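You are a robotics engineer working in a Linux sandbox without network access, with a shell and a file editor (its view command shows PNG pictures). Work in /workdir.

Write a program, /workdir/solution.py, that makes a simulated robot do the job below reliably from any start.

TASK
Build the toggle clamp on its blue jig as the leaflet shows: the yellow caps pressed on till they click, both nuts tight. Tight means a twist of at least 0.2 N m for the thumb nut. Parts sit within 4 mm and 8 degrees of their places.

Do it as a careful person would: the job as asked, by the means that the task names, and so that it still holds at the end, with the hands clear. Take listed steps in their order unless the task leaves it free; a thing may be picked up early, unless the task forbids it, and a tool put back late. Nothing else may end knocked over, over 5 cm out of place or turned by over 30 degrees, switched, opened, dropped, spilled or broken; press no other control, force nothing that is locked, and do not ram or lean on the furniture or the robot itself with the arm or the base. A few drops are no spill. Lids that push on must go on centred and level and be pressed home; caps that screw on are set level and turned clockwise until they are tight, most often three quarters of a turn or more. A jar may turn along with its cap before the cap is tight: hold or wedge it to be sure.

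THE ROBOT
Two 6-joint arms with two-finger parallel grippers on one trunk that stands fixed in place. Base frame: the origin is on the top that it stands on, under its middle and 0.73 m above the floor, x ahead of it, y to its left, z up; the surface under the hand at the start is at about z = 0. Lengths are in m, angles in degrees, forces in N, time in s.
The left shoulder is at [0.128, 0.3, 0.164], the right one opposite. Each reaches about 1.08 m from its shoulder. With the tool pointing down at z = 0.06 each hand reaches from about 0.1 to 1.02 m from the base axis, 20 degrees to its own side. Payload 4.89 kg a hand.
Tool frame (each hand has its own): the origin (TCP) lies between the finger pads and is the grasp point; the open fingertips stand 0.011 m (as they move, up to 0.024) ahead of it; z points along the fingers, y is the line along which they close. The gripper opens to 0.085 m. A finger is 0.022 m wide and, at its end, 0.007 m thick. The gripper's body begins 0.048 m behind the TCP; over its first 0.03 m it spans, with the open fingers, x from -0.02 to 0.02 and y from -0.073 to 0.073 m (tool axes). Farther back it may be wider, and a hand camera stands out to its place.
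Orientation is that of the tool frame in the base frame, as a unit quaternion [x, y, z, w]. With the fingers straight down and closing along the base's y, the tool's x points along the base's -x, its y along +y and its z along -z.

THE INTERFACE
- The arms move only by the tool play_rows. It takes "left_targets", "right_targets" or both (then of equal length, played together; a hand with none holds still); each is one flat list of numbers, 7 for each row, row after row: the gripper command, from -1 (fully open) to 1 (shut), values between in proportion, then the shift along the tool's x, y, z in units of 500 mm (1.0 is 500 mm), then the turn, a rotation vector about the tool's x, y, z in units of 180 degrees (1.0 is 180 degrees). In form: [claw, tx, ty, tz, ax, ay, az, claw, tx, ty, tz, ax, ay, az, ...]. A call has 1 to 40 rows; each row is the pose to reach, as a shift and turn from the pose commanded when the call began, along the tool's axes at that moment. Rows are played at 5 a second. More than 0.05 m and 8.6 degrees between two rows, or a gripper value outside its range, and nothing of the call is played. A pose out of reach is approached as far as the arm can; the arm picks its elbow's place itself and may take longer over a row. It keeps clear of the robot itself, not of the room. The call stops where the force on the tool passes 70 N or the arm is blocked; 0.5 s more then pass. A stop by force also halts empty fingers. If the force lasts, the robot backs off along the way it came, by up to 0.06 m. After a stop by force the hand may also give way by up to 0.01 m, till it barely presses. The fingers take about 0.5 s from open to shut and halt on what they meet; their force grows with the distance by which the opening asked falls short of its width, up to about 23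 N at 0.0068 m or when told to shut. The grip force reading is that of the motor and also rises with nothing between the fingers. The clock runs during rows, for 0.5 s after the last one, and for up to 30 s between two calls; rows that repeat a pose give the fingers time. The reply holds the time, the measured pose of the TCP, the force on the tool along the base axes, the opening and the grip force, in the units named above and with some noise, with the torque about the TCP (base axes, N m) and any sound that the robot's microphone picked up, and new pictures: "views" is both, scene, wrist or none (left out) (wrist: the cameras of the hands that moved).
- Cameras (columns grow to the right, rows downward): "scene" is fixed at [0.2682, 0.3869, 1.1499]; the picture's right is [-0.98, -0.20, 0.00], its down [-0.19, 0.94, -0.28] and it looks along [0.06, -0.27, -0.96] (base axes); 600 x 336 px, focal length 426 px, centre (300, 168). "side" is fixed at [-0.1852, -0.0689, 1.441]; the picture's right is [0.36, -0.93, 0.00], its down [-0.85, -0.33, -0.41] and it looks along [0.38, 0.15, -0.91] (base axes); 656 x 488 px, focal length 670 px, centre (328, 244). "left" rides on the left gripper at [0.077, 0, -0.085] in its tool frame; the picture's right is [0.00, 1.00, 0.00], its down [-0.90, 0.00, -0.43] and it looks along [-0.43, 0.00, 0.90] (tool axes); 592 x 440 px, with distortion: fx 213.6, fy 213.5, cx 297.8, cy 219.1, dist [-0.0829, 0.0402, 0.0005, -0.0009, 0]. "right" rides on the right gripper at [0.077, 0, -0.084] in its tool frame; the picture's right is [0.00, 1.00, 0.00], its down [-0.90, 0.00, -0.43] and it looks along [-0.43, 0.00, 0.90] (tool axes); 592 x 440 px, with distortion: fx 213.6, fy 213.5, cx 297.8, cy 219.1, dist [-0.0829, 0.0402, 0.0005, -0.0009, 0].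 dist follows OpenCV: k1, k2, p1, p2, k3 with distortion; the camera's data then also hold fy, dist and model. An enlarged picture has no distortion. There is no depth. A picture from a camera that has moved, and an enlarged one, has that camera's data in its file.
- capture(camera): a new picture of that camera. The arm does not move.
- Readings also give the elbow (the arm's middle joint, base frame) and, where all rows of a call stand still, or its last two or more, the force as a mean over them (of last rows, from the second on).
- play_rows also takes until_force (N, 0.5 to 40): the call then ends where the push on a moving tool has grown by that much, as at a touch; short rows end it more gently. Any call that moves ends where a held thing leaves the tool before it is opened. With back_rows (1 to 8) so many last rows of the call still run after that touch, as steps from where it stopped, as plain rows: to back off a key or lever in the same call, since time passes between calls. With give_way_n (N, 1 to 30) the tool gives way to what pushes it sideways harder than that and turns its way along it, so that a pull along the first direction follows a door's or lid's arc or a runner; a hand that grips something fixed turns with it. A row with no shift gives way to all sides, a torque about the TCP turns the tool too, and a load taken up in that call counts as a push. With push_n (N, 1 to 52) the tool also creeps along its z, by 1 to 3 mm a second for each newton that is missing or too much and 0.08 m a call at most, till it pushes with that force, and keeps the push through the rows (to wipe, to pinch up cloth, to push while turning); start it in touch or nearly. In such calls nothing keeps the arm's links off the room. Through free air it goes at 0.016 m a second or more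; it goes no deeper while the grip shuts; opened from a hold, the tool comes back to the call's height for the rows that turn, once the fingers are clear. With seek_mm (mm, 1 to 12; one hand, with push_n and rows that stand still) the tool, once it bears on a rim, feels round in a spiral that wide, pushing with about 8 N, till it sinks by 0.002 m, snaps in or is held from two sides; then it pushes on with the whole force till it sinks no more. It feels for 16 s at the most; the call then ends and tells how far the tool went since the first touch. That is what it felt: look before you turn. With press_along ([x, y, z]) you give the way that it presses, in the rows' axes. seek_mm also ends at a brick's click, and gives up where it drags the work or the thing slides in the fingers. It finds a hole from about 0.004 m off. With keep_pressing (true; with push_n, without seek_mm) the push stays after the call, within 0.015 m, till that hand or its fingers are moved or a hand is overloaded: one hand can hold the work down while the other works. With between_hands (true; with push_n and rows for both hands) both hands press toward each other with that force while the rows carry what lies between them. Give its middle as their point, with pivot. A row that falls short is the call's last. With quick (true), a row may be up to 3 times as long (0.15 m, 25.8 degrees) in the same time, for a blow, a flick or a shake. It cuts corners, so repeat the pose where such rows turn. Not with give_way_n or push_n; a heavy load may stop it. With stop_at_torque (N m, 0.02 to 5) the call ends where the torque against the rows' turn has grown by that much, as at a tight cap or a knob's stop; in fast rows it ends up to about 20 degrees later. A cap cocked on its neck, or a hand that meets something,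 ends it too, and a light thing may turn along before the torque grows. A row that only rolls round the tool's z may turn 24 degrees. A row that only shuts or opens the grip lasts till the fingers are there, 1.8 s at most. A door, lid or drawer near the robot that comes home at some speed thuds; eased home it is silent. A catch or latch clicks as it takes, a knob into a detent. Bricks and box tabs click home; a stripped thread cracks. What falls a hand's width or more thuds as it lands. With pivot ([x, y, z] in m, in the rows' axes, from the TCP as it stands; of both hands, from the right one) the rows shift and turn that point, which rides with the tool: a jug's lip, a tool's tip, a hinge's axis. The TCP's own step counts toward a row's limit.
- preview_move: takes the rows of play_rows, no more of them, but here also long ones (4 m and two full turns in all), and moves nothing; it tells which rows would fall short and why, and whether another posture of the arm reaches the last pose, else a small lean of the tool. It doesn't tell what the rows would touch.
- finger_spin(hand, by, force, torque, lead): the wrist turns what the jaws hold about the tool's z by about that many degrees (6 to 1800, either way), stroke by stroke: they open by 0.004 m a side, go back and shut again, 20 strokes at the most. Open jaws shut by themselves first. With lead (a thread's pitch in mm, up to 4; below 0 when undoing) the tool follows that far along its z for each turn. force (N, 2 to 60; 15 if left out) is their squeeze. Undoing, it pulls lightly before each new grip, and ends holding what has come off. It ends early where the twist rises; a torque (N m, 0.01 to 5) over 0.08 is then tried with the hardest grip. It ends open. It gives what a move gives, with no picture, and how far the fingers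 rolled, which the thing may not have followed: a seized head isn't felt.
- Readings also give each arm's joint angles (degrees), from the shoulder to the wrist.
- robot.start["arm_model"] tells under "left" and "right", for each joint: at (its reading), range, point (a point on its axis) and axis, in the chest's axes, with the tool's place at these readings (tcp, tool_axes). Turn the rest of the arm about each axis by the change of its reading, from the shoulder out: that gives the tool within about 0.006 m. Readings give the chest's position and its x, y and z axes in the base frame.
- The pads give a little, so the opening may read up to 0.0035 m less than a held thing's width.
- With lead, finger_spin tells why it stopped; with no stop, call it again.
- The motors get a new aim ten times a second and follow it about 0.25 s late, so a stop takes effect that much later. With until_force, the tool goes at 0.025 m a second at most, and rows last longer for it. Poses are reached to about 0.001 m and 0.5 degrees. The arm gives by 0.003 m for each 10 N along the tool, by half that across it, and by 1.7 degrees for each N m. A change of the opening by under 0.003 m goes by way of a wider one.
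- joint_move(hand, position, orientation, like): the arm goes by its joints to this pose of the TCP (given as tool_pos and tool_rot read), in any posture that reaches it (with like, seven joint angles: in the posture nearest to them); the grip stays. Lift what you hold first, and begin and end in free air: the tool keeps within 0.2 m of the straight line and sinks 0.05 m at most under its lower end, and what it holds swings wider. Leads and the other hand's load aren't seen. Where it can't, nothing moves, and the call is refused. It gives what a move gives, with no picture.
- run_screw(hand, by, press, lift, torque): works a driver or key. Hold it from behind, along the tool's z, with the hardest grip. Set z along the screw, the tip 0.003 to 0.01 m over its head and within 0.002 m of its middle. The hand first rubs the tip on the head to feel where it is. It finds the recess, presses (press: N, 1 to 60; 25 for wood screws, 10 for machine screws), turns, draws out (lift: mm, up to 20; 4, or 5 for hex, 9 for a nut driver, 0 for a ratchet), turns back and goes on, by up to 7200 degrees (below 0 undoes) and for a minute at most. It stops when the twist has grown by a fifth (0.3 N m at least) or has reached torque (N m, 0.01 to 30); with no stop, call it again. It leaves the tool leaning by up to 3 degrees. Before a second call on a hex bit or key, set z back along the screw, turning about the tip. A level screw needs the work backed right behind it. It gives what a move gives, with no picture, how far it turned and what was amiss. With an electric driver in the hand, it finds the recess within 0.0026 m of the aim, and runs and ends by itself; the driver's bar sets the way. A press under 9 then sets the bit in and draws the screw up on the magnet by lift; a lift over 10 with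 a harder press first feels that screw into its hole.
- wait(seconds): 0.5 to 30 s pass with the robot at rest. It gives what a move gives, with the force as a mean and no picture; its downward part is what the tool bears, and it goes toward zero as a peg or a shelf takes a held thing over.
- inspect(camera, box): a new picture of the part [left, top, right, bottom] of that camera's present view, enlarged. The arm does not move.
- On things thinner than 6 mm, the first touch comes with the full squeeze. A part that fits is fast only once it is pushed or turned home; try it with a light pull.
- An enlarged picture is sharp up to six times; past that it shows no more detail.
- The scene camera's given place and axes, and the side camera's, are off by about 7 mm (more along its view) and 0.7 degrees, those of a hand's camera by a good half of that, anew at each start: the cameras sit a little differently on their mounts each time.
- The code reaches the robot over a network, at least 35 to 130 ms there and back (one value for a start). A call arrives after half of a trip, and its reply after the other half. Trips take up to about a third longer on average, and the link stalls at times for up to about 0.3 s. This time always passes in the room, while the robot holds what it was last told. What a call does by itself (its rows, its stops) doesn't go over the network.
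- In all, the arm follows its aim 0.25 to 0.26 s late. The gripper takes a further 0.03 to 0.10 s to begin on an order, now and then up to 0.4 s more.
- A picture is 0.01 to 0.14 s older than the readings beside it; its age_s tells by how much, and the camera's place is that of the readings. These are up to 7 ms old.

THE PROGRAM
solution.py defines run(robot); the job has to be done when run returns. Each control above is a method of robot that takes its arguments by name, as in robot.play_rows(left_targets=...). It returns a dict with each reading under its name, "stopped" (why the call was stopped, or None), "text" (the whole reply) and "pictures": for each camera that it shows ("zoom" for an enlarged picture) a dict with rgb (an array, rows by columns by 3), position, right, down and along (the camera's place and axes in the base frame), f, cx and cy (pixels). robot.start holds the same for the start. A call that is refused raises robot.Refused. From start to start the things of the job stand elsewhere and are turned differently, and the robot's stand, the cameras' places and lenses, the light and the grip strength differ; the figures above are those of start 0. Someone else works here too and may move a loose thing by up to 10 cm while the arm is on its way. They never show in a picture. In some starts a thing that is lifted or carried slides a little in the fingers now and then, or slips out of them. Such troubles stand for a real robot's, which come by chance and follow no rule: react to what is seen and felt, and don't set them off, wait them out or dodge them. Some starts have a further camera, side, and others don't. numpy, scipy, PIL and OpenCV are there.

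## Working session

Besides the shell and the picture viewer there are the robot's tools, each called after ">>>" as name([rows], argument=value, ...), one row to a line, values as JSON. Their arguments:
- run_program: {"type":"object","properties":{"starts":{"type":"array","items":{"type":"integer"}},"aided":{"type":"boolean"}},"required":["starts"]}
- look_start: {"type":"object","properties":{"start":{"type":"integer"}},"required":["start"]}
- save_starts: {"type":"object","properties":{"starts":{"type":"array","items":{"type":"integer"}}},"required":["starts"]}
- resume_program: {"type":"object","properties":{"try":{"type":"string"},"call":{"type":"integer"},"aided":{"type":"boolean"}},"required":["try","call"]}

Start 0 reads:
clock: 0.0
left_tool_pos: [0.4886, 0.5074, 0.2693]
left_tool_rot: [0.0, 1.0, 0.0, 0.0]
left_contact_force: [1.0, -0.6, -0.6]
left_ft_torque: [0.0, -0.01, 0.0]
left_gripper_width: 0.0853
left_finger_force: 0.0
left_joint angles: [-29.3, -9.4, 0.0, 109.9, 100.6, 90.0, -29.3]
left_elbow: [0.0039, 0.38, 0.5813]
right_tool_pos: [0.5567, -0.0716, 0.3289]
right_tool_rot: [0.0, 1.0, 0.0, 0.0]
right_contact_force: [-0.4, 0.3, 0.7]
right_ft_torque: [0.0, -0.02, 0.02]
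right_gripper_width: 0.0851
right_finger_force: 0.2
right_joint angles: [22.3, 13.5, 0.0, 77.4, 91.0, 90.0, 22.3]
right_elbow: [0.1494, -0.3738, 0.5753]
chest position: [-0.0001, -0.0002, 0.1639]
chest axes: [[1.0, 0.0, 0.0], [0.0, 1.0, 0.0], [0.0, 0.0, 1.0]]
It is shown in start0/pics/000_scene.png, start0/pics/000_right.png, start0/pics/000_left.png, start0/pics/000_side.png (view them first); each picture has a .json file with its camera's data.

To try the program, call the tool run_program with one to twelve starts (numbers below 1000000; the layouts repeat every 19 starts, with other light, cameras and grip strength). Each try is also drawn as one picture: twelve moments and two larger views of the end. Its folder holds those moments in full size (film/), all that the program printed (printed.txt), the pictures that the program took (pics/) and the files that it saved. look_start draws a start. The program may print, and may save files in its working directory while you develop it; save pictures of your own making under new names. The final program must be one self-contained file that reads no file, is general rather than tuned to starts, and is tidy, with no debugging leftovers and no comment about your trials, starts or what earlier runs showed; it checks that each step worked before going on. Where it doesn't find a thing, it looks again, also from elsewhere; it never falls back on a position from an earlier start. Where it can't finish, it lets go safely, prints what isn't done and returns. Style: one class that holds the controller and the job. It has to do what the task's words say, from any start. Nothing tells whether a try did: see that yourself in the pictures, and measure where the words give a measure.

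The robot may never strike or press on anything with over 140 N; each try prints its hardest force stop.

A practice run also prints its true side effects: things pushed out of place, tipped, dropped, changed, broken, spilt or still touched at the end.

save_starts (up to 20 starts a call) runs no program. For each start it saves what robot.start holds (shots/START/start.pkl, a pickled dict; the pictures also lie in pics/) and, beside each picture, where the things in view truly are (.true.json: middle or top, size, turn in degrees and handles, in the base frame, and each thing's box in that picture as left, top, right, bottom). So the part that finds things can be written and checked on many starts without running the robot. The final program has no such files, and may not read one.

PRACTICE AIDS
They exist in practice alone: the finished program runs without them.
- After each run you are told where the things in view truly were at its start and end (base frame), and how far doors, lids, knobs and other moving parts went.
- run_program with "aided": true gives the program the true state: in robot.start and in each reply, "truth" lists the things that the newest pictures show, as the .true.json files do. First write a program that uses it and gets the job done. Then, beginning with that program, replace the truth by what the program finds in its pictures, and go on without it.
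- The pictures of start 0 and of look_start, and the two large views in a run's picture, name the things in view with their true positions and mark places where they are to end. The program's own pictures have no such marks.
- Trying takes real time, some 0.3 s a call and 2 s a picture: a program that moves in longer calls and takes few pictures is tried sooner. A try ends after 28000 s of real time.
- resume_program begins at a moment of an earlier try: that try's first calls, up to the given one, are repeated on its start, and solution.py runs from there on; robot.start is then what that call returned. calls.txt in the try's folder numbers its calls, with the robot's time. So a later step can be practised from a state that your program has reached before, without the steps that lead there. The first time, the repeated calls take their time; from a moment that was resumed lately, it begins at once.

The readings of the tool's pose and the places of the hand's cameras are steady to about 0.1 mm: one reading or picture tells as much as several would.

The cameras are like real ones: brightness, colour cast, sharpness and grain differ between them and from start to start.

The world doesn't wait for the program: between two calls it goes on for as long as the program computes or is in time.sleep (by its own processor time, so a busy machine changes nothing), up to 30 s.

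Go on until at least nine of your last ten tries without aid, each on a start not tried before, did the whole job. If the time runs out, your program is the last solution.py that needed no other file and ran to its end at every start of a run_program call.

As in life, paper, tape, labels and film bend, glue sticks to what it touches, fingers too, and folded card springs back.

```bash
cd /workdir; ls -laR . | head -60; cat start0/pics/*.json; nproc; free -g; python3 -V
```

```text
.:
total 16
drwxr-xr-x  4 agent agent 4096 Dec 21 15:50 .
drwxr-xr-x 22 root  root  4096 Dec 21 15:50 ..
drwxr-xr-x  2 agent agent 4096 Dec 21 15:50 pics
drwxr-xr-x  3 agent agent 4096 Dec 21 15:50 start0

./pics:
total 8
drwxr-xr-x 2 agent agent 4096 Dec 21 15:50 .
drwxr-xr-x 4 agent agent 4096 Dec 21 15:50 ..

./start0:
total 12
drwxr-xr-x 3 agent agent 4096 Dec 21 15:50 .
drwxr-xr-x 4 agent agent 4096 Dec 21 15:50 ..
drwxr-xr-x 2 agent agent 4096 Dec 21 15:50 pics

./start0/pics:
total 1372
drwxr-xr-x 2 agent agent   4096 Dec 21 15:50 .
drwxr-xr-x 3 agent agent   4096 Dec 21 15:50 ..
-rw-r--r-- 1 agent agent    276 Jan  1  1970 000_left.json
-rw-r--r-- 1 agent agent 310407 Jan  1  1970 000_left.png
-rw-r--r-- 1 agent agent    273 Jan  1  1970 000_right.json
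-rw-r--r-- 1 agent agent 325573 Jan  1  1970 000_right.png
-rw-r--r-- 1 agent agent    199 Jan  1  1970 000_scene.json
-rw-r--r-- 1 agent agent 286320 Jan  1  1970 000_scene.png
-rw-r--r-- 1 agent agent    197 Jan  1  1970 000_side.json
-rw-r--r-- 1 agent agent 450573 Jan  1  1970 000_side.png
{"position": [0.4118, 0.5065, 0.3538], "right": [0.0003, 1.0, -0.0001], "down": [0.9027, -0.0003, 0.4303], "along": [0.4303, -0.0002, -0.9027], "f": 213.6, "cx": 297.8, "cy": 219.1, "fy": 213.5, "dist": [-0.0829, 0.0402, 0.0005, -0.0009, 0], "model": "radial", "age_s": 0.037}{"position": [0.4796, -0.0721, 0.4136], "right": [0.0003, 1.0, 0.0001], "down": [0.9025, -0.0003, 0.4308], "along": [0.4308, -0.0, -0.9025], "f": 213.6, "cx": 297.8, "cy": 219.1, "fy": 213.5, "dist": [-0.0829, 0.0402, 0.0005, -0.0009, 0], "model": "radial", "age_s": 0.042}{"position": [0.2682, 0.3869, 1.1499], "right": [-0.9793, -0.2023, 0.0], "down": [-0.1944, 0.9409, -0.2775], "along": [0.0562, -0.2718, -0.9607], "f": 426.1, "cx": 300.0, "cy": 168.0, "age_s": 0.103}{"position": [-0.1852, -0.0689, 1.441], "right": [0.3626, -0.9319, 0.0], "down": [-0.8497, -0.3306, -0.4108], "along": [0.3828, 0.149, -0.9117], "f": 670.4, "cx": 328.0, "cy": 244.0, "age_s": 0.07}2
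               total        used        free      shared  buff/cache   available
Mem:               3           0           3           0           0           3
Swap:              0           0           0
Python 3.13.15
```

View /workdir/start0/pics/000_scene.png

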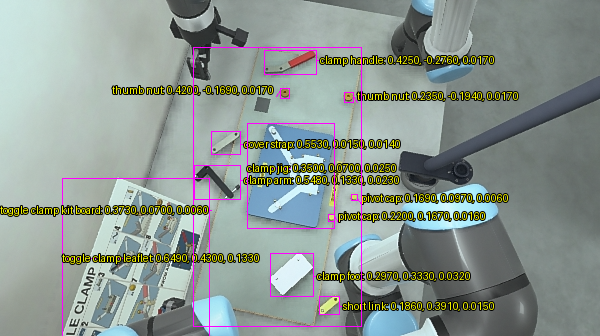

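View /workdir/start0/pics/000_right.png

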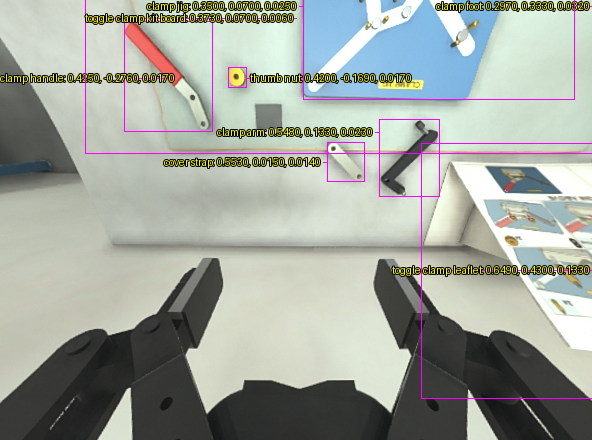

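View /workdir/start0/pics/000_left.png

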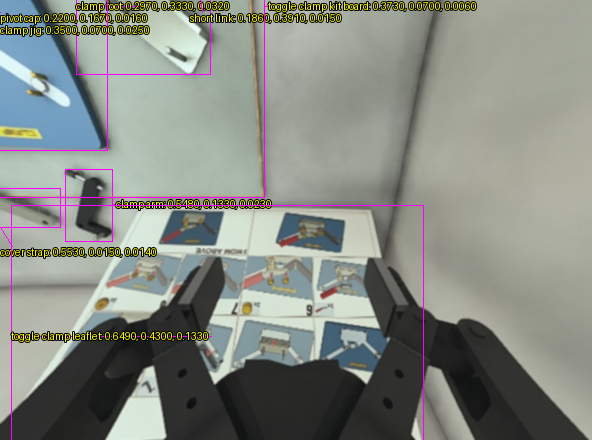

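View /workdir/start0/pics/000_side.png

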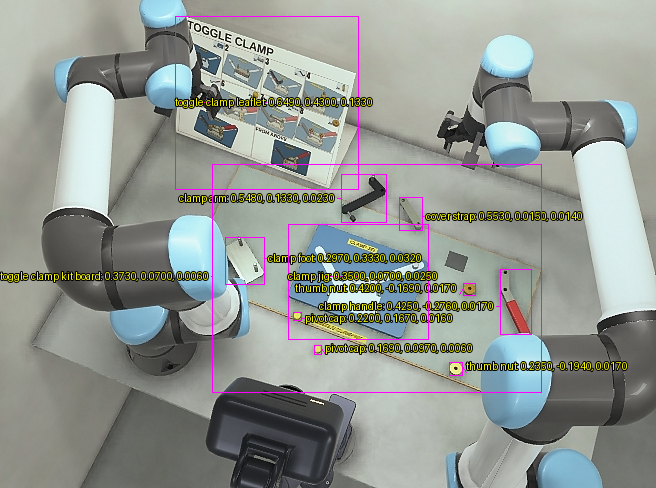

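>>> save_starts(starts=[0,1,2,3,4,5,6,7,8,9,10,11,12,13,14,15,16,17,18,19])

```text
shots/0: start.pkl, pics/000_scene.true.json, pics/000_right.true.json, pics/000_left.true.json, pics/000_side.true.json
shots/1: start.pkl, pics/000_scene.true.json, pics/000_right.true.json, pics/000_left.true.json, pics/000_side.true.json
shots/2: start.pkl, pics/000_scene.true.json, pics/000_right.true.json, pics/000_left.true.json, pics/000_side.true.json
shots/3: start.pkl, pics/000_scene.true.json, pics/000_right.true.json, pics/000_left.true.json, pics/000_side.true.json
shots/4: start.pkl, pics/000_scene.true.json, pics/000_right.true.json, pics/000_left.true.json, pics/000_side.true.json
shots/5: start.pkl, pics/000_scene.true.json, pics/000_right.true.json, pics/000_left.true.json, pics/000_side.true.json
shots/6: start.pkl, pics/000_scene.true.json, pics/000_right.true.json, pics/000_left.true.json, pics/000_side.true.json
shots/7: start.pkl, pics/000_scene.true.json, pics/000_right.true.json, pics/000_left.true.json, pics/000_side.true.json
shots/8: start.pkl, pics/000_scene.true.json, pics/000_right.true.json, pics/000_left.true.json, pics/000_side.true.json
shots/9: start.pkl, pics/000_scene.true.json, pics/000_right.true.json, pics/000_left.true.json, pics/000_side.true.json
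shots/10: start.pkl, pics/000_scene.true.json, pics/000_right.true.json, pics/000_left.true.json, pics/000_side.true.json
shots/11: start.pkl, pics/000_scene.true.json, pics/000_right.true.json, pics/000_left.true.json, pics/000_side.true.json
shots/12: start.pkl, pics/000_scene.true.json, pics/000_right.true.json, pics/000_left.true.json, pics/000_side.true.json
shots/13: start.pkl, pics/000_scene.true.json, pics/000_right.true.json, pics/000_left.true.json, pics/000_side.true.json
shots/14: start.pkl, pics/000_scene.true.json, pics/000_right.true.json, pics/000_left.true.json, pics/000_side.true.json
shots/15: start.pkl, pics/000_scene.true.json, pics/000_right.true.json, pics/000_left.true.json, pics/000_side.true.json
shots/16: start.pkl, pics/000_scene.true.json, pics/000_right.true.json, pics/000_left.true.json, pics/000_side.true.json
shots/17: start.pkl, pics/000_scene.true.json, pics/000_right.true.json, pics/000_left.true.json, pics/000_side.true.json
shots/18: start.pkl, pics/000_scene.true.json, pics/000_right.true.json, pics/000_left.true.json, pics/000_side.true.json
shots/19: start.pkl, pics/000_scene.true.json, pics/000_right.true.json, pics/000_left.true.json, pics/000_side.true.json
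```

```bash
cd /workdir; cat > solution.py <<'E'
import numpy as np
from PIL import Image
def run(robot):
    print(robot.start.keys())
    for k,v in robot.start.items():
        if k not in('pictures',): print(k, v)
    print([m for m in dir(robot) if not m.startswith('__')])
    for cam,box in [('side',[170,10,370,195]),('side',[175,30,275,120]),('side',[260,50,360,140]),('side',[175,100,345,190]),('side',[280,220,430,345]),('scene',[240,115,345,235])]:
        r=robot.inspect(camera=cam,box=box)
        print(r['text'])
E
```

```text
(no output)
```

>>> run_program(starts=[0], aided=true)

```text
start 0: the program ran to its end; ended at 1 s after 6 calls; force stops 0; side effects: none; picture: runs/002_start0/film.png
truly, at the start (base frame, m): clamp foot middle [0.297, 0.333, 0.032], turned -127.0 degrees; clamp arm middle [0.548, 0.133, 0.023], turned 4.0 degrees; short link middle [0.186, 0.391, 0.015], turned -58.0 degrees; clamp handle middle [0.425, -0.276, 0.017], turned 178.0 degrees; cover strap middle [0.553, 0.015, 0.014], turned -134.0 degrees; pivot cap middle [0.22, 0.167, 0.016], turned -20.0 degrees; pivot cap middle [0.169, 0.097, 0.006], turned 34.0 degrees; thumb nut middle [0.235, -0.194, 0.017], turned -79.0 degrees; thumb nut middle [0.42, -0.169, 0.017], turned 70.0 degrees; toggle clamp leaflet middle [0.649, 0.43, 0.133], turned -91.0 degrees; clamp jig middle [0.35, 0.07, 0.025], turned -90.0 degrees; toggle clamp kit board middle [0.373, 0.07, 0.006], turned -90.0 degrees
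truly, at the end (base frame, m): clamp foot middle [0.297, 0.333, 0.032], turned -127.0 degrees; clamp arm middle [0.548, 0.133, 0.023], turned 4.0 degrees; short link middle [0.186, 0.391, 0.015], turned -58.0 degrees; clamp handle middle [0.425, -0.276, 0.017], turned 178.0 degrees; cover strap middle [0.553, 0.015, 0.014], turned -134.0 degrees; pivot cap middle [0.22, 0.167, 0.016], turned -20.0 degrees; pivot cap middle [0.169, 0.097, 0.006], turned 34.0 degrees; thumb nut middle [0.235, -0.194, 0.017], turned -79.0 degrees; thumb nut middle [0.42, -0.169, 0.017], turned 70.0 degrees; toggle clamp leaflet middle [0.649, 0.43, 0.133], turned -91.0 degrees; clamp jig middle [0.35, 0.07, 0.025], turned -90.0 degrees; toggle clamp kit board middle [0.373, 0.07, 0.006], turned -90.0 degrees
'tilt': 0, 'foot_top_z': [0.0, 0.013]}, {'name': 'thumb nut', 'centre': [0.235, -0.194, 0.017], 'size': [0.026, 0.024, 0.014], 'yaw': -79.0, 'tilt': 0, 'foot_top_z': [0.01, 0.024]}, {'name': 'thumb nut', 'centre': [0.42, -0.169, 0.017], 'size': [0.026, 0.024, 0.014], 'yaw': 70.0, 'tilt': 0, 'foot_top_z': [0.01, 0.024]}, {'name': 'toggle clamp leaflet', 'centre': [0.649, 0.43, 0.133], 'size': [0.42, 0.193, 0.265], 'yaw': -91.0, 'tilt': 0, 'foot_top_z': [0.0, 0.265]}, {'name': 'clamp jig', 'centre': [0.35, 0.07, 0.025], 'size': [0.27, 0.195, 0.03], 'yaw': -90.0, 'tilt': 0, 'foot_top_z': [0.01, 0.04]}, {'name': 'toggle clamp kit board', 'centre': [0.373, 0.07, 0.006], 'size': [0.76, 0.32, 0.012], 'yaw': -90.0, 'tilt': 0, 'foot_top_z': [0.0, 0.012]}]
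arm_model {'left': {'at': [-29.34, -9.35, 0.0, 109.92, 100.57, 90.0, -29.34], 'range': [[-170.0, 170.0], [-95.0, 112.0], [0.0, 0.0], [2.0, 164.0], [-66.0, 273.0], [-170.0, 170.0], [-175.0, 175.0]], 'point': [[0.06, 0.42, 0.0], [0.1276, 0.2997, 0.0], [0.1276, 0.2997, 0.0], [0.0032, 0.3801, 0.4194], [0.3392, 0.5689, 0.3475], [0.4014, 0.4582, 0.3475], [0.4886, 0.5072, 0.2475]], 'axis': [[0.0, 0.0, -1.0], [-0.49, 0.8717, 0.0], [0.0, 0.0, 0.0], [-0.49, 0.8717, 0.0], [0.49, -0.8717, 0.0], [0.8717, 0.49, 0.0001], [-0.0001, 0.0, 1.0]], 'slides': [False, False, False, False, False, False, False], 'tcp': [0.4886, 0.5072, 0.1055], 'tool_axes': [[-1.0, 0.0, -0.0001], [0.0, 1.0, 0.0], [0.0001, 0.0, -1.0]]}, 'right': {'at': [22.28, 13.52, 0.0, 77.42, 90.98, 90.01, 22.28], 'range': [[-170.0, 170.0], [-95.0, 112.0], [0.0, 0.0], [2.0, 164.0], [-66.0, 273.0], [-170.0, 170.0], [-175.0, 175.0]], 'point': [[0.06, -0.42, 0.0], [0.0077, -0.2923, 0.0], [0.0077, -0.2923, 0.0], [0.1493, -0.3758, 0.4133], [0.512, -0.2272, 0.4068], [0.4638, -0.1097, 0.4068], [0.5564, -0.0718, 0.3069]], 'axis': [[0.0, 0.0, 1.0], [-0.3792, 0.9253, 0.0], [0.0, 0.0, 0.0], [-0.3792, 0.9253, 0.0], [0.3792, -0.9253, 0.0], [-0.9253, -0.3792, -0.0007], [0.0007, 0.0002, -1.0]], 'slides': [False, False, False, False, False, False, False], 'tcp': [0.5565, -0.0717, 0.1648], 'tool_axes': [[-1.0, -0.0001, -0.0007], [-0.0001, 1.0, 0.0002], [0.0007, 0.0002, -1.0]]}}
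['Refused', '_answer', '_n', 'start']
2.64 times; it has an f, cx and cy of its own
5.42 times; it has an f, cx and cy of its own
5.42 times; it has an f, cx and cy of its own
3.86 times; it has an f, cx and cy of its own
3.90 times; it has an f, cx and cy of its own
2.80 times; it has an f, cx and cy of its own
```

```bash
cd /workdir; ls -R runs/002_start0; cat runs/002_start0/printed.txt | head -40 | cut -c1-3000; cat runs/002_start0/calls.txt; cat shots/0/pics/000_scene.true.json
```

```text
runs/002_start0:
calls.txt
film
film.png
pics
printed.txt
solution.py

runs/002_start0/film:
00_0s.png
01_0s.png
02_0s.png
03_0s.png
04_0s.png
05_0s.png
06_1s.png
07_1s.png
08_1s.png
09_1s.png
10_1s.png
11_1s.png

runs/002_start0/pics:
000_left.json
000_left.png
000_right.json
000_right.png
000_scene.json
000_scene.png
000_side.json
000_side.png
001_zoom.json
001_zoom.png
002_zoom.json
002_zoom.png
003_zoom.json
003_zoom.png
004_zoom.json
004_zoom.png
005_zoom.json
005_zoom.png
006_zoom.json
006_zoom.png
dict_keys(['stopped', 'text', 'clock', 'left_tool_pos', 'left_tool_rot', 'left_contact_force', 'left_ft_torque', 'left_gripper_width', 'left_finger_force', 'left_joint angles', 'left_elbow', 'right_tool_pos', 'right_tool_rot', 'right_contact_force', 'right_ft_torque', 'right_gripper_width', 'right_finger_force', 'right_joint angles', 'right_elbow', 'chest position', 'chest axes', 'truth', 'pictures', 'arm_model'])
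stopped None
text clock: 0.0
left_tool_pos: [0.4886, 0.5074, 0.2693]
left_tool_rot: [0.0, 1.0, 0.0, 0.0]
left_contact_force: [1.0, -0.6, -0.6]
left_ft_torque: [0.0, -0.01, 0.0]
left_gripper_width: 0.0853
left_finger_force: 0.0
left_joint angles: [-29.3, -9.4, 0.0, 109.9, 100.6, 90.0, -29.3]
left_elbow: [0.0039, 0.38, 0.5813]
right_tool_pos: [0.5567, -0.0716, 0.3289]
right_tool_rot: [0.0, 1.0, 0.0, 0.0]
right_contact_force: [-0.4, 0.3, 0.7]
right_ft_torque: [0.0, -0.02, 0.02]
right_gripper_width: 0.0851
right_finger_force: 0.2
right_joint angles: [22.3, 13.5, 0.0, 77.4, 91.0, 90.0, 22.3]
right_elbow: [0.1494, -0.3738, 0.5753]
chest position: [-0.0001, -0.0002, 0.1639]
chest axes: [[1.0, 0.0, 0.0], [0.0, 1.0, 0.0], [0.0, 0.0, 1.0]]
clock 0.0
left_tool_pos [0.4886, 0.5074, 0.2693]
left_tool_rot [0.0, 1.0, 0.0, 0.0]
left_contact_force [1.0, -0.6, -0.6]
left_ft_torque [0.0, -0.01, 0.0]
left_gripper_width 0.0853
left_finger_force 0.0
left_joint angles [-29.3, -9.4, 0.0, 109.9, 100.6, 90.0, -29.3]
left_elbow [0.0039, 0.38, 0.5813]
right_tool_pos [0.5567, -0.0716, 0.3289]
right_tool_rot [0.0, 1.0, 0.0, 0.0]
right_contact_force [-0.4, 0.3, 0.7]
right_ft_torque [0.0, -0.02, 0.02]
right_gripper_width 0.0851
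right_finger_force 0.2
right_joint angles [22.3, 13.5, 0.0, 77.4, 91.0, 90.0, 22.3]
right_elbow [0.1494, -0.3738, 0.5753]
chest position [-0.0001, -0.0002, 0.1639]
chest axes [[1.0, 0.0, 0.0], [0.0, 1.0, 0.0], [0.0, 0.0, 1.0]]
1 0.1 s inspect
2 0.2 s inspect
3 0.3 s inspect
4 0.3 s inspect
5 0.4 s inspect
6 0.5 s inspect
{"time_s": 0.0, "things": [{"name": "clamp foot", "centre": [0.297, 0.333, 0.032], "size": [0.107, 0.055, 0.045], "yaw": -127.0, "tilt": 0, "foot_top_z": [0.01, 0.055], "box": [270, 253, 313, 296]}, {"name": "clamp arm", "centre": [0.548, 0.133, 0.023], "size": [0.136, 0.09, 0.03], "yaw": 4.0, "tilt": 7, "foot_top_z": [0.0, 0.047], "box": [194, 165, 240, 199]}, {"name": "short link", "centre": [0.186, 0.391, 0.015], "size": [0.031, 0.06, 0.03], "yaw": -58.0, "tilt": 0, "foot_top_z": [0.0, 0.031], "box": [319, 296, 339, 314]}, {"name": "clamp handle", "centre": [0.425, -0.276, 0.017], "size": [0.142, 0.106, 0.014], "yaw": 178.0, "tilt": 0, "foot_top_z": [0.01, 0.024], "box": [264, 50, 316, 74]}, {"name": "cover strap", "centre": [0.553, 0.015, 0.014], "size": [0.094, 0.019, 0.017], "yaw": -134.0, "tilt": 8, "foot_top_z": [-0.001, 0.029], "box": [211, 131, 240, 154]}, {"name": "pivot cap", "centre": [0.22, 0.167, 0.016], "size": [0.016, 0.016, 0.012], "yaw": -20.0, "tilt": 0, "foot_top_z": [0.01, 0.023], "box": [328, 214, 334, 221]}, {"name": "pivot cap", "centre": [0.169, 0.097, 0.006], "size": [0.016, 0.016, 0.012], "yaw": 34.0, "tilt": 0, "foot_top_z": [0.0, 0.013], "box": [351, 194, 357, 200]}, {"name": "thumb nut", "centre": [0.235, -0.194, 0.017], "size": [0.026, 0.024, 0.014], "yaw": -79.0, "tilt": 0, "foot_top_z": [0.01, 0.024], "box": [344, 92, 353, 102]}, {"name": "thumb nut", "centre": [0.42, -0.169, 0.017], "size": [0.026, 0.024, 0.014], "yaw":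 70.0, "tilt": 0, "foot_top_z": [0.01, 0.024], "box": [280, 88, 289, 98]}, {"name": "toggle clamp leaflet", "centre": [0.649, 0.43, 0.133], "size": [0.42, 0.193, 0.265], "yaw": -91.0, "tilt": 0, "foot_top_z": [0.0, 0.265], "box": [62, 178, 209, 336]}, {"name": "clamp jig", "centre": [0.35, 0.07, 0.025], "size": [0.27, 0.195, 0.03], "yaw": -90.0, "tilt": 0, "foot_top_z": [0.01, 0.04], "box": [247, 123, 334, 228]}, {"name": "toggle clamp kit board", "centre": [0.373, 0.07, 0.006], "size": [0.76, 0.32, 0.012], "yaw": -90.0, "tilt": 0, "foot_top_z": [0.0, 0.012], "box": [193, 47, 361, 326]}]}
```

View /workdir/runs/002_start0/pics/001_zoom.png

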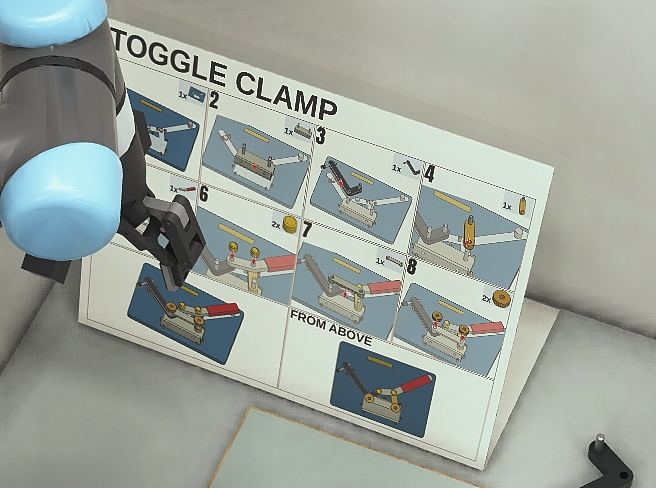

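View /workdir/runs/002_start0/pics/002_zoom.png

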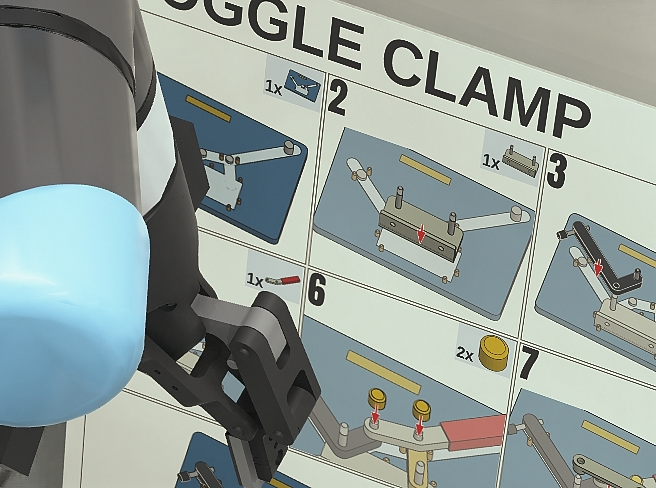

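View /workdir/runs/002_start0/pics/003_zoom.png

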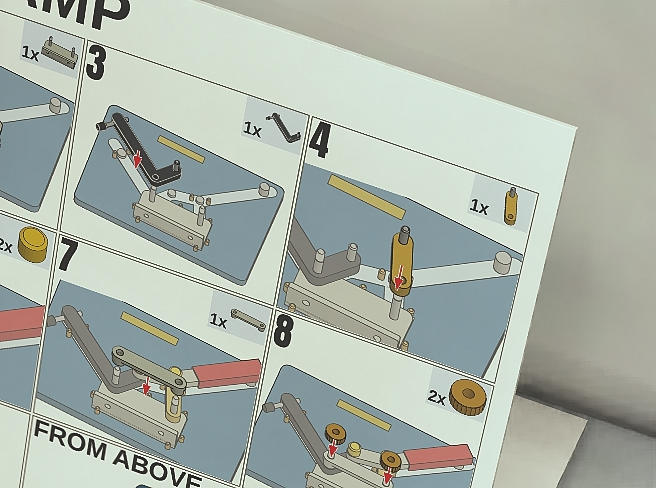

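View /workdir/runs/002_start0/pics/005_zoom.png

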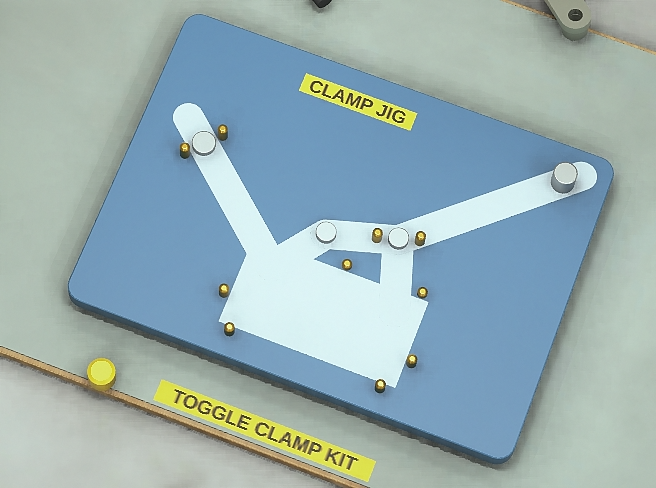

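```bash
cd /workdir; mkdir -p tmp; cat > tools_montage.py <<'E'
import pickle, json, numpy as np
from PIL import Image, ImageDraw
ims=[]
for s in range(20):
    d=pickle.load(open(f'shots/{s}/start.pkl','rb'))
    print(s, list(d['pictures']), d['left_tool_pos'], d['right_tool_pos'], d['chest position'], d['pictures']['scene']['position'], d['pictures']['scene']['f'], d['pictures']['scene']['rgb'].shape, d['pictures']['left']['f'], d['pictures']['left']['rgb'].shape)
    im=Image.fromarray(d['pictures']['scene']['rgb']); ImageDraw.Draw(im).text((5,5),str(s),fill=(255,0,0)); ims.append(im)
for k in range(2):
    W=Image.new('RGB',(1800,336*4))
    for i,im in enumerate(ims[k*10:k*10+10]): W.paste(im,((i%3)*600,(i//3)*336))
    W.save(f'tmp/m{k}.png')
for s in range(20):
    t={}
    for c in ['scene','side','left','right']:
        try:
            for th in json.load(open(f'shots/{s}/pics/000_{c}.true.json'))['things']: t[(th['name'],tuple(th['centre']))]=th
        except FileNotFoundError: pass
    print('---',s)
    for k,th in sorted(t.items()): print('   ',th['name'],th['centre'],th['size'],th['yaw'],th['tilt'],th['foot_top_z'])
E
python3 tools_montage.py > tmp/all.txt; head -20 tmp/all.txt; sed -n 21,100p tmp/all.txt
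```

```text
0 ['scene', 'right', 'left', 'side'] [0.4886, 0.5074, 0.2693] [0.5567, -0.0716, 0.3289] [-0.0001, -0.0002, 0.1639] [0.2682 0.3869 1.1499] 426.1 (336, 600, 3) 213.6 (440, 592, 3)
1 ['scene', 'right', 'left', 'side'] [0.4924, 0.2686, 0.3497] [0.6429, -0.3091, 0.2505] [-0.0001, 0.0001, 0.1639] [-0.0932  0.004   0.8369] 253.7 (336, 600, 3) 213.6 (440, 592, 3)
2 ['scene', 'right', 'left', 'side'] [0.5408, 0.1489, 0.3199] [0.5652, -0.2914, 0.2778] [0.0001, -0.0001, 0.1639] [ 0.2357 -0.9498  0.4872] 460.9 (336, 600, 3) 213.6 (440, 592, 3)
3 ['scene', 'right', 'left', 'side'] [0.5997, 0.2779, 0.2788] [0.568, -0.3088, 0.3117] [-0.0, 0.0002, 0.1639] [0.0175 0.0185 1.1343] 406.0 (336, 600, 3) 213.6 (440, 592, 3)
4 ['scene', 'right', 'left', 'side'] [0.5537, 0.2609, 0.2837] [0.522, -0.2059, 0.3384] [0.0001, -0.0001, 0.164] [ 0.2242 -0.8362  0.7499] 461.6 (336, 600, 3) 213.6 (440, 592, 3)
5 ['scene', 'right', 'left', 'side'] [0.595, 0.1895, 0.254] [0.6374, -0.3736, 0.3216] [-0.0001, -0.0001, 0.164] [ 0.4567 -0.8182  0.6863] 461.6 (336, 600, 3) 213.6 (440, 592, 3)
6 ['scene', 'right', 'left', 'side'] [0.523, 0.2031, 0.3599] [0.4969, -0.2607, 0.3369] [0.0001, 0.0, 0.1641] [ 0.5244 -0.8208  0.4196] 404.8 (336, 600, 3) 213.6 (440, 592, 3)
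7 ['scene', 'right', 'left', 'side'] [0.6245, 0.3113, 0.3246] [0.6471, -0.2416, 0.2907] [0.0, -0.0, 0.164] [ 0.1502 -0.8454  0.5314] 457.9 (336, 600, 3) 213.6 (440, 592, 3)
8 ['scene', 'right', 'left', 'side'] [0.5956, 0.3464, 0.3557] [0.5384, -0.1577, 0.3166] [0.0, 0.0001, 0.1639] [ 0.1872 -0.8359  0.3402] 461.6 (336, 600, 3) 213.6 (440, 592, 3)
9 ['scene', 'right', 'left', 'side'] [0.5971, 0.3017, 0.2684] [0.6783, -0.2717, 0.2517] [-0.0, 0.0, 0.1639] [ 0.2367 -0.757   0.6654] 455.6 (336, 600, 3) 213.6 (440, 592, 3)
10 ['scene', 'right', 'left', 'side'] [0.5456, 0.1312, 0.3117] [0.6285, -0.4823, 0.2595] [-0.0, 0.0, 0.164] [ 0.4544 -1.0171  0.3567] 461.6 (336, 600, 3) 213.6 (440, 592, 3)
11 ['scene', 'right', 'left', 'side'] [0.5501, 0.1112, 0.3133] [0.663, -0.4455, 0.2818] [-0.0001, 0.0001, 0.164] [ 0.3159 -0.9516  0.577 ] 461.6 (336, 600, 3) 213.6 (440, 592, 3)
12 ['scene', 'right', 'left', 'side'] [0.385, -0.0522, 0.3471] [0.2896, -0.7578, 0.3591] [-0.0, 0.0, 0.1642] [-0.0922 -0.0125  0.8388] 206.5 (336, 600, 3) 213.6 (440, 592, 3)
13 ['scene', 'right', 'left', 'side'] [0.6128, 0.459, 0.3025] [0.4666, -0.0876, 0.3525] [-0.0001, 0.0002, 0.1644] [ 0.1514 -0.7177  0.7144] 453.5 (336, 600, 3) 213.6 (440, 592, 3)
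14 ['scene', 'right', 'left', 'side'] [0.5454, 0.1311, 0.268] [0.6348, -0.3596, 0.3208] [0.0, 0.0, 0.1641] [ 0.3823 -0.8381  0.7168] 417.7 (336, 600, 3) 213.6 (440, 592, 3)
15 ['scene', 'right', 'left', 'side'] [0.5927, 0.089, 0.3041] [0.4798, -0.2904, 0.3349] [0.0, 0.0001, 0.1639] [ 0.039  -0.2846  1.0833] 323.4 (336, 600, 3) 213.6 (440, 592, 3)
16 ['scene', 'right', 'left', 'side'] [0.5964, 0.231, 0.2613] [0.5767, -0.2763, 0.3109] [0.0001, 0.0001, 0.1638] [ 0.5103 -0.9736  0.3701] 409.4 (336, 600, 3) 213.6 (440, 592, 3)
17 ['scene', 'right', 'left', 'side'] [0.5589, 0.048, 0.3157] [0.581, -0.4687, 0.2852] [0.0001, 0.0, 0.1641] [-0.0919 -0.028   0.8434] 217.4 (336, 600, 3) 213.6 (440, 592, 3)
18 ['scene', 'right', 'left', 'side'] [0.5594, 0.0437, 0.3108] [0.4697, -0.5023, 0.2853] [0.0002, 0.0, 0.1639] [ 0.0421 -0.0987  1.1967] 443.9 (336, 600, 3) 213.6 (440, 592, 3)
19 ['scene', 'right', 'left', 'side'] [0.58, 0.5118, 0.3449] [0.5607, -0.0227, 0.3225] [0.0, 0.0001, 0.164] [0.5217 0.4304 1.103 ] 422.5 (336, 600, 3) 213.6 (440, 592, 3)
--- 0
    clamp arm [0.548, 0.133, 0.023] [0.136, 0.09, 0.03] 4.0 7 [0.0, 0.047]
    clamp foot [0.297, 0.333, 0.032] [0.107, 0.055, 0.045] -127.0 0 [0.01, 0.055]
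    clamp handle [0.425, -0.276, 0.017] [0.142, 0.106, 0.014] 178.0 0 [0.01, 0.024]
    clamp jig [0.35, 0.07, 0.025] [0.27, 0.195, 0.03] -90.0 0 [0.01, 0.04]
    cover strap [0.553, 0.015, 0.014] [0.094, 0.019, 0.017] -134.0 8 [-0.001, 0.029]
    pivot cap [0.169, 0.097, 0.006] [0.016, 0.016, 0.012] 34.0 0 [0.0, 0.013]
    pivot cap [0.22, 0.167, 0.016] [0.016, 0.016, 0.012] -20.0 0 [0.01, 0.023]
    short link [0.186, 0.391, 0.015] [0.031, 0.06, 0.03] -58.0 0 [0.0, 0.031]
    thumb nut [0.235, -0.194, 0.017] [0.026, 0.024, 0.014] -79.0 0 [0.01, 0.024]
    thumb nut [0.42, -0.169, 0.017] [0.026, 0.024, 0.014] 70.0 0 [0.01, 0.024]
    toggle clamp kit board [0.373, 0.07, 0.006] [0.76, 0.32, 0.012] -90.0 0 [0.0, 0.012]
    toggle clamp leaflet [0.649, 0.43, 0.133] [0.42, 0.193, 0.265] -91.0 0 [0.0, 0.265]
--- 1
    clamp arm [0.321, 0.387, 0.025] [0.136, 0.09, 0.03] -128.0 0 [0.01, 0.041]
    clamp foot [0.179, 0.134, 0.028] [0.107, 0.055, 0.045] -60.0 7 [0.0, 0.057]
    clamp handle [0.533, -0.25, 0.017] [0.142, 0.106, 0.014] -95.0 0 [0.01, 0.024]
    clamp jig [0.35, 0.07, 0.025] [0.27, 0.195, 0.03] -90.0 0 [0.01, 0.04]
    cover strap [0.393, -0.18, 0.018] [0.094, 0.019, 0.017] -90.0 0 [0.01, 0.027]
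    pivot cap [0.437, -0.203, 0.016] [0.016, 0.016, 0.012] -7.0 0 [0.01, 0.023]
    pivot cap [0.48, 0.035, 0.016] [0.016, 0.016, 0.012] -38.0 0 [0.01, 0.023]
    short link [0.303, 0.26, 0.025] [0.031, 0.06, 0.03] -148.0 0 [0.01, 0.041]
    thumb nut [0.331, -0.32, 0.009] [0.026, 0.024, 0.014] -109.0 21 [-0.003, 0.022]
    thumb nut [0.501, -0.094, 0.018] [0.026, 0.024, 0.014] -91.0 9 [0.009, 0.027]
    toggle clamp kit board [0.373, 0.07, 0.006] [0.76, 0.32, 0.012] -90.0 0 [0.0, 0.012]
    toggle clamp leaflet [0.648, 0.398, 0.133] [0.42, 0.193, 0.265] -90.0 0 [0.0, 0.265]
--- 2
    clamp arm [0.434, 0.263, 0.025] [0.136, 0.09, 0.03] -116.0 0 [0.01, 0.041]
    clamp foot [0.213, 0.332, 0.032] [0.107, 0.055, 0.045] 79.0 0 [0.01, 0.055]
    clamp handle [0.517, -0.317, 0.017] [0.142, 0.106, 0.014] -150.0 0 [0.01, 0.024]
    clamp jig [0.35, -0.03, 0.025] [0.27, 0.195, 0.03] -90.0 0 [0.01, 0.04]
    cover strap [0.259, -0.367, 0.018] [0.094, 0.019, 0.017] -166.0 0 [0.01, 0.027]
    pivot cap [0.14, -0.043, 0.006] [0.016, 0.016, 0.012] 70.0 0 [0.0, 0.013]
    pivot cap [0.385, -0.395, 0.016] [0.016, 0.016, 0.012] 61.0 0 [0.01, 0.023]
    short link [0.2, 0.013, 0.015] [0.031, 0.06, 0.03] -10.0 0 [0.0, 0.031]
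    thumb nut [0.34, -0.291, 0.017] [0.026, 0.024, 0.014] -80.0 0 [0.01, 0.024]
    thumb nut [0.48, -0.084, 0.017] [0.026, 0.024, 0.014] 171.0 0 [0.01, 0.024]
    toggle clamp kit board [0.373, -0.03, 0.006] [0.76, 0.32, 0.012] -90.0 0 [0.0, 0.012]
    toggle clamp leaflet [0.645, 0.31, 0.133] [0.42, 0.193, 0.265] -90.0 0 [0.0, 0.265]
--- 3
    clamp arm [0.386, 0.23, 0.025] [0.136, 0.09, 0.03] -168.0 0 [0.01, 0.041]
    clamp foot [0.231, 0.335, 0.032] [0.107, 0.055, 0.045] -152.0 0 [0.01, 0.055]
    clamp handle [0.489, -0.26, 0.017] [0.142, 0.106, 0.014] -130.0 0 [0.01, 0.024]
    cover strap [0.468, -0.085, 0.014] [0.094, 0.019, 0.017] 14.0 8 [0.0, 0.029]
    pivot cap [0.22, -0.243, 0.016] [0.016, 0.016, 0.012] 60.0 0 [0.01, 0.023]
    pivot cap [0.322, -0.32, 0.016] [0.016, 0.016, 0.012] -23.0 0 [0.01, 0.023]
    short link [0.337, 0.33, 0.025] [0.031, 0.06, 0.03] 119.0 0 [0.01, 0.041]
    thumb nut [0.187, -0.143, 0.017] [0.026, 0.024, 0.014] 156.0 0 [0.01, 0.024]
    thumb nut [0.233, -0.333, 0.017] [0.026, 0.024, 0.014] -104.0 0 [0.01, 0.024]
    toggle clamp leaflet [0.6, 0.359, 0.133] [0.42, 0.193, 0.265] -89.0 0 [0.0, 0.265]
--- 4
    clamp arm [0.443, 0.284, 0.025] [0.136, 0.09, 0.03] -121.0 0 [0.01, 0.041]
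    clamp foot [0.306, 0.233, 0.032] [0.107, 0.055, 0.045] 63.0 0 [0.01, 0.055]
    clamp handle [0.572, -0.322, 0.012] [0.142, 0.106, 0.014] -155.0 8 [-0.008, 0.031]
    clamp jig [0.35, -0.03, 0.025] [0.27, 0.195, 0.03] -90.0 0 [0.01, 0.04]
    cover strap [0.172, -0.168, 0.008] [0.094, 0.019, 0.017] 57.0 0 [0.0, 0.017]
    pivot cap [0.157, -0.002, 0.006] [0.016, 0.016, 0.012] 16.0 0 [0.0, 0.013]
    pivot cap [0.493, -0.107, 0.016] [0.016, 0.016, 0.012] 8.0 0 [0.01, 0.023]
    short link [0.182, 0.235, 0.015] [0.031, 0.06, 0.03] -47.0 0 [0.0, 0.031]
    thumb nut [0.177, -0.059, 0.007] [0.026, 0.024, 0.014] 17.0 0 [0.0, 0.014]
    thumb nut [0.224, -0.282, 0.017] [0.026, 0.024, 0.014] 101.0 0 [0.01, 0.024]
    toggle clamp kit board [0.373, -0.03, 0.006] [0.76, 0.32, 0.012] -90.0 0 [0.0, 0.012]
    toggle clamp leaflet [0.645, 0.31, 0.133] [0.42, 0.193, 0.265] -90.0 0 [0.0, 0.265]
--- 5
    clamp arm [0.258, 0.415, 0.025] [0.136, 0.09, 0.03] 30.0 0 [0.01, 0.041]
    clamp foot [0.169, 0.188, 0.028] [0.107, 0.055, 0.045] 173.0 6 [0.0, 0.056]
    clamp handle [0.5, -0.263, 0.017] [0.142, 0.106, 0.014] -80.0 0 [0.01, 0.024]
    clamp jig [0.35, 0.07, 0.025] [0.27, 0.195, 0.03] -90.0 0 [0.01, 0.04]
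    cover strap [0.299, -0.299, 0.014] [0.094, 0.019, 0.017] -57.0 8 [0.0, 0.029]
    pivot cap [0.137, 0.104, 0.006] [0.016, 0.016, 0.012] 22.0 0 [0.0, 0.013]
    pivot cap [0.147, -0.167, 0.006] [0.016, 0.016, 0.012] 24.0 0 [0.0, 0.013]
    short link [0.533, 0.11, 0.025] [0.031, 0.06, 0.03] 154.0 0 [0.01, 0.041]
    thumb nut [0.408, -0.306, 0.017] [0.026, 0.024, 0.014] 87.0 0 [0.01, 0.024]
    thumb nut [0.514, -0.036, 0.017] [0.026, 0.024, 0.014] 128.0 0 [0.01, 0.024]
    toggle clamp kit board [0.373, 0.07, 0.006] [0.76, 0.32, 0.012] -90.0 0 [0.0, 0.012]
    toggle clamp leaflet [0.651, 0.394, 0.133] [0.42, 0.193, 0.265] -91.0 0 [0.0, 0.265]
--- 6
    clamp arm [0.387, 0.391, 0.025] [0.136, 0.09, 0.03] 97.0 0 [0.01, 0.041]
    clamp foot [0.179, 0.306, 0.028] [0.107, 0.055, 0.045] 114.0 8 [0.0, 0.056]
    clamp handle [0.481, -0.211, 0.017] [0.142, 0.106, 0.014] -42.0 0 [0.01, 0.024]
```

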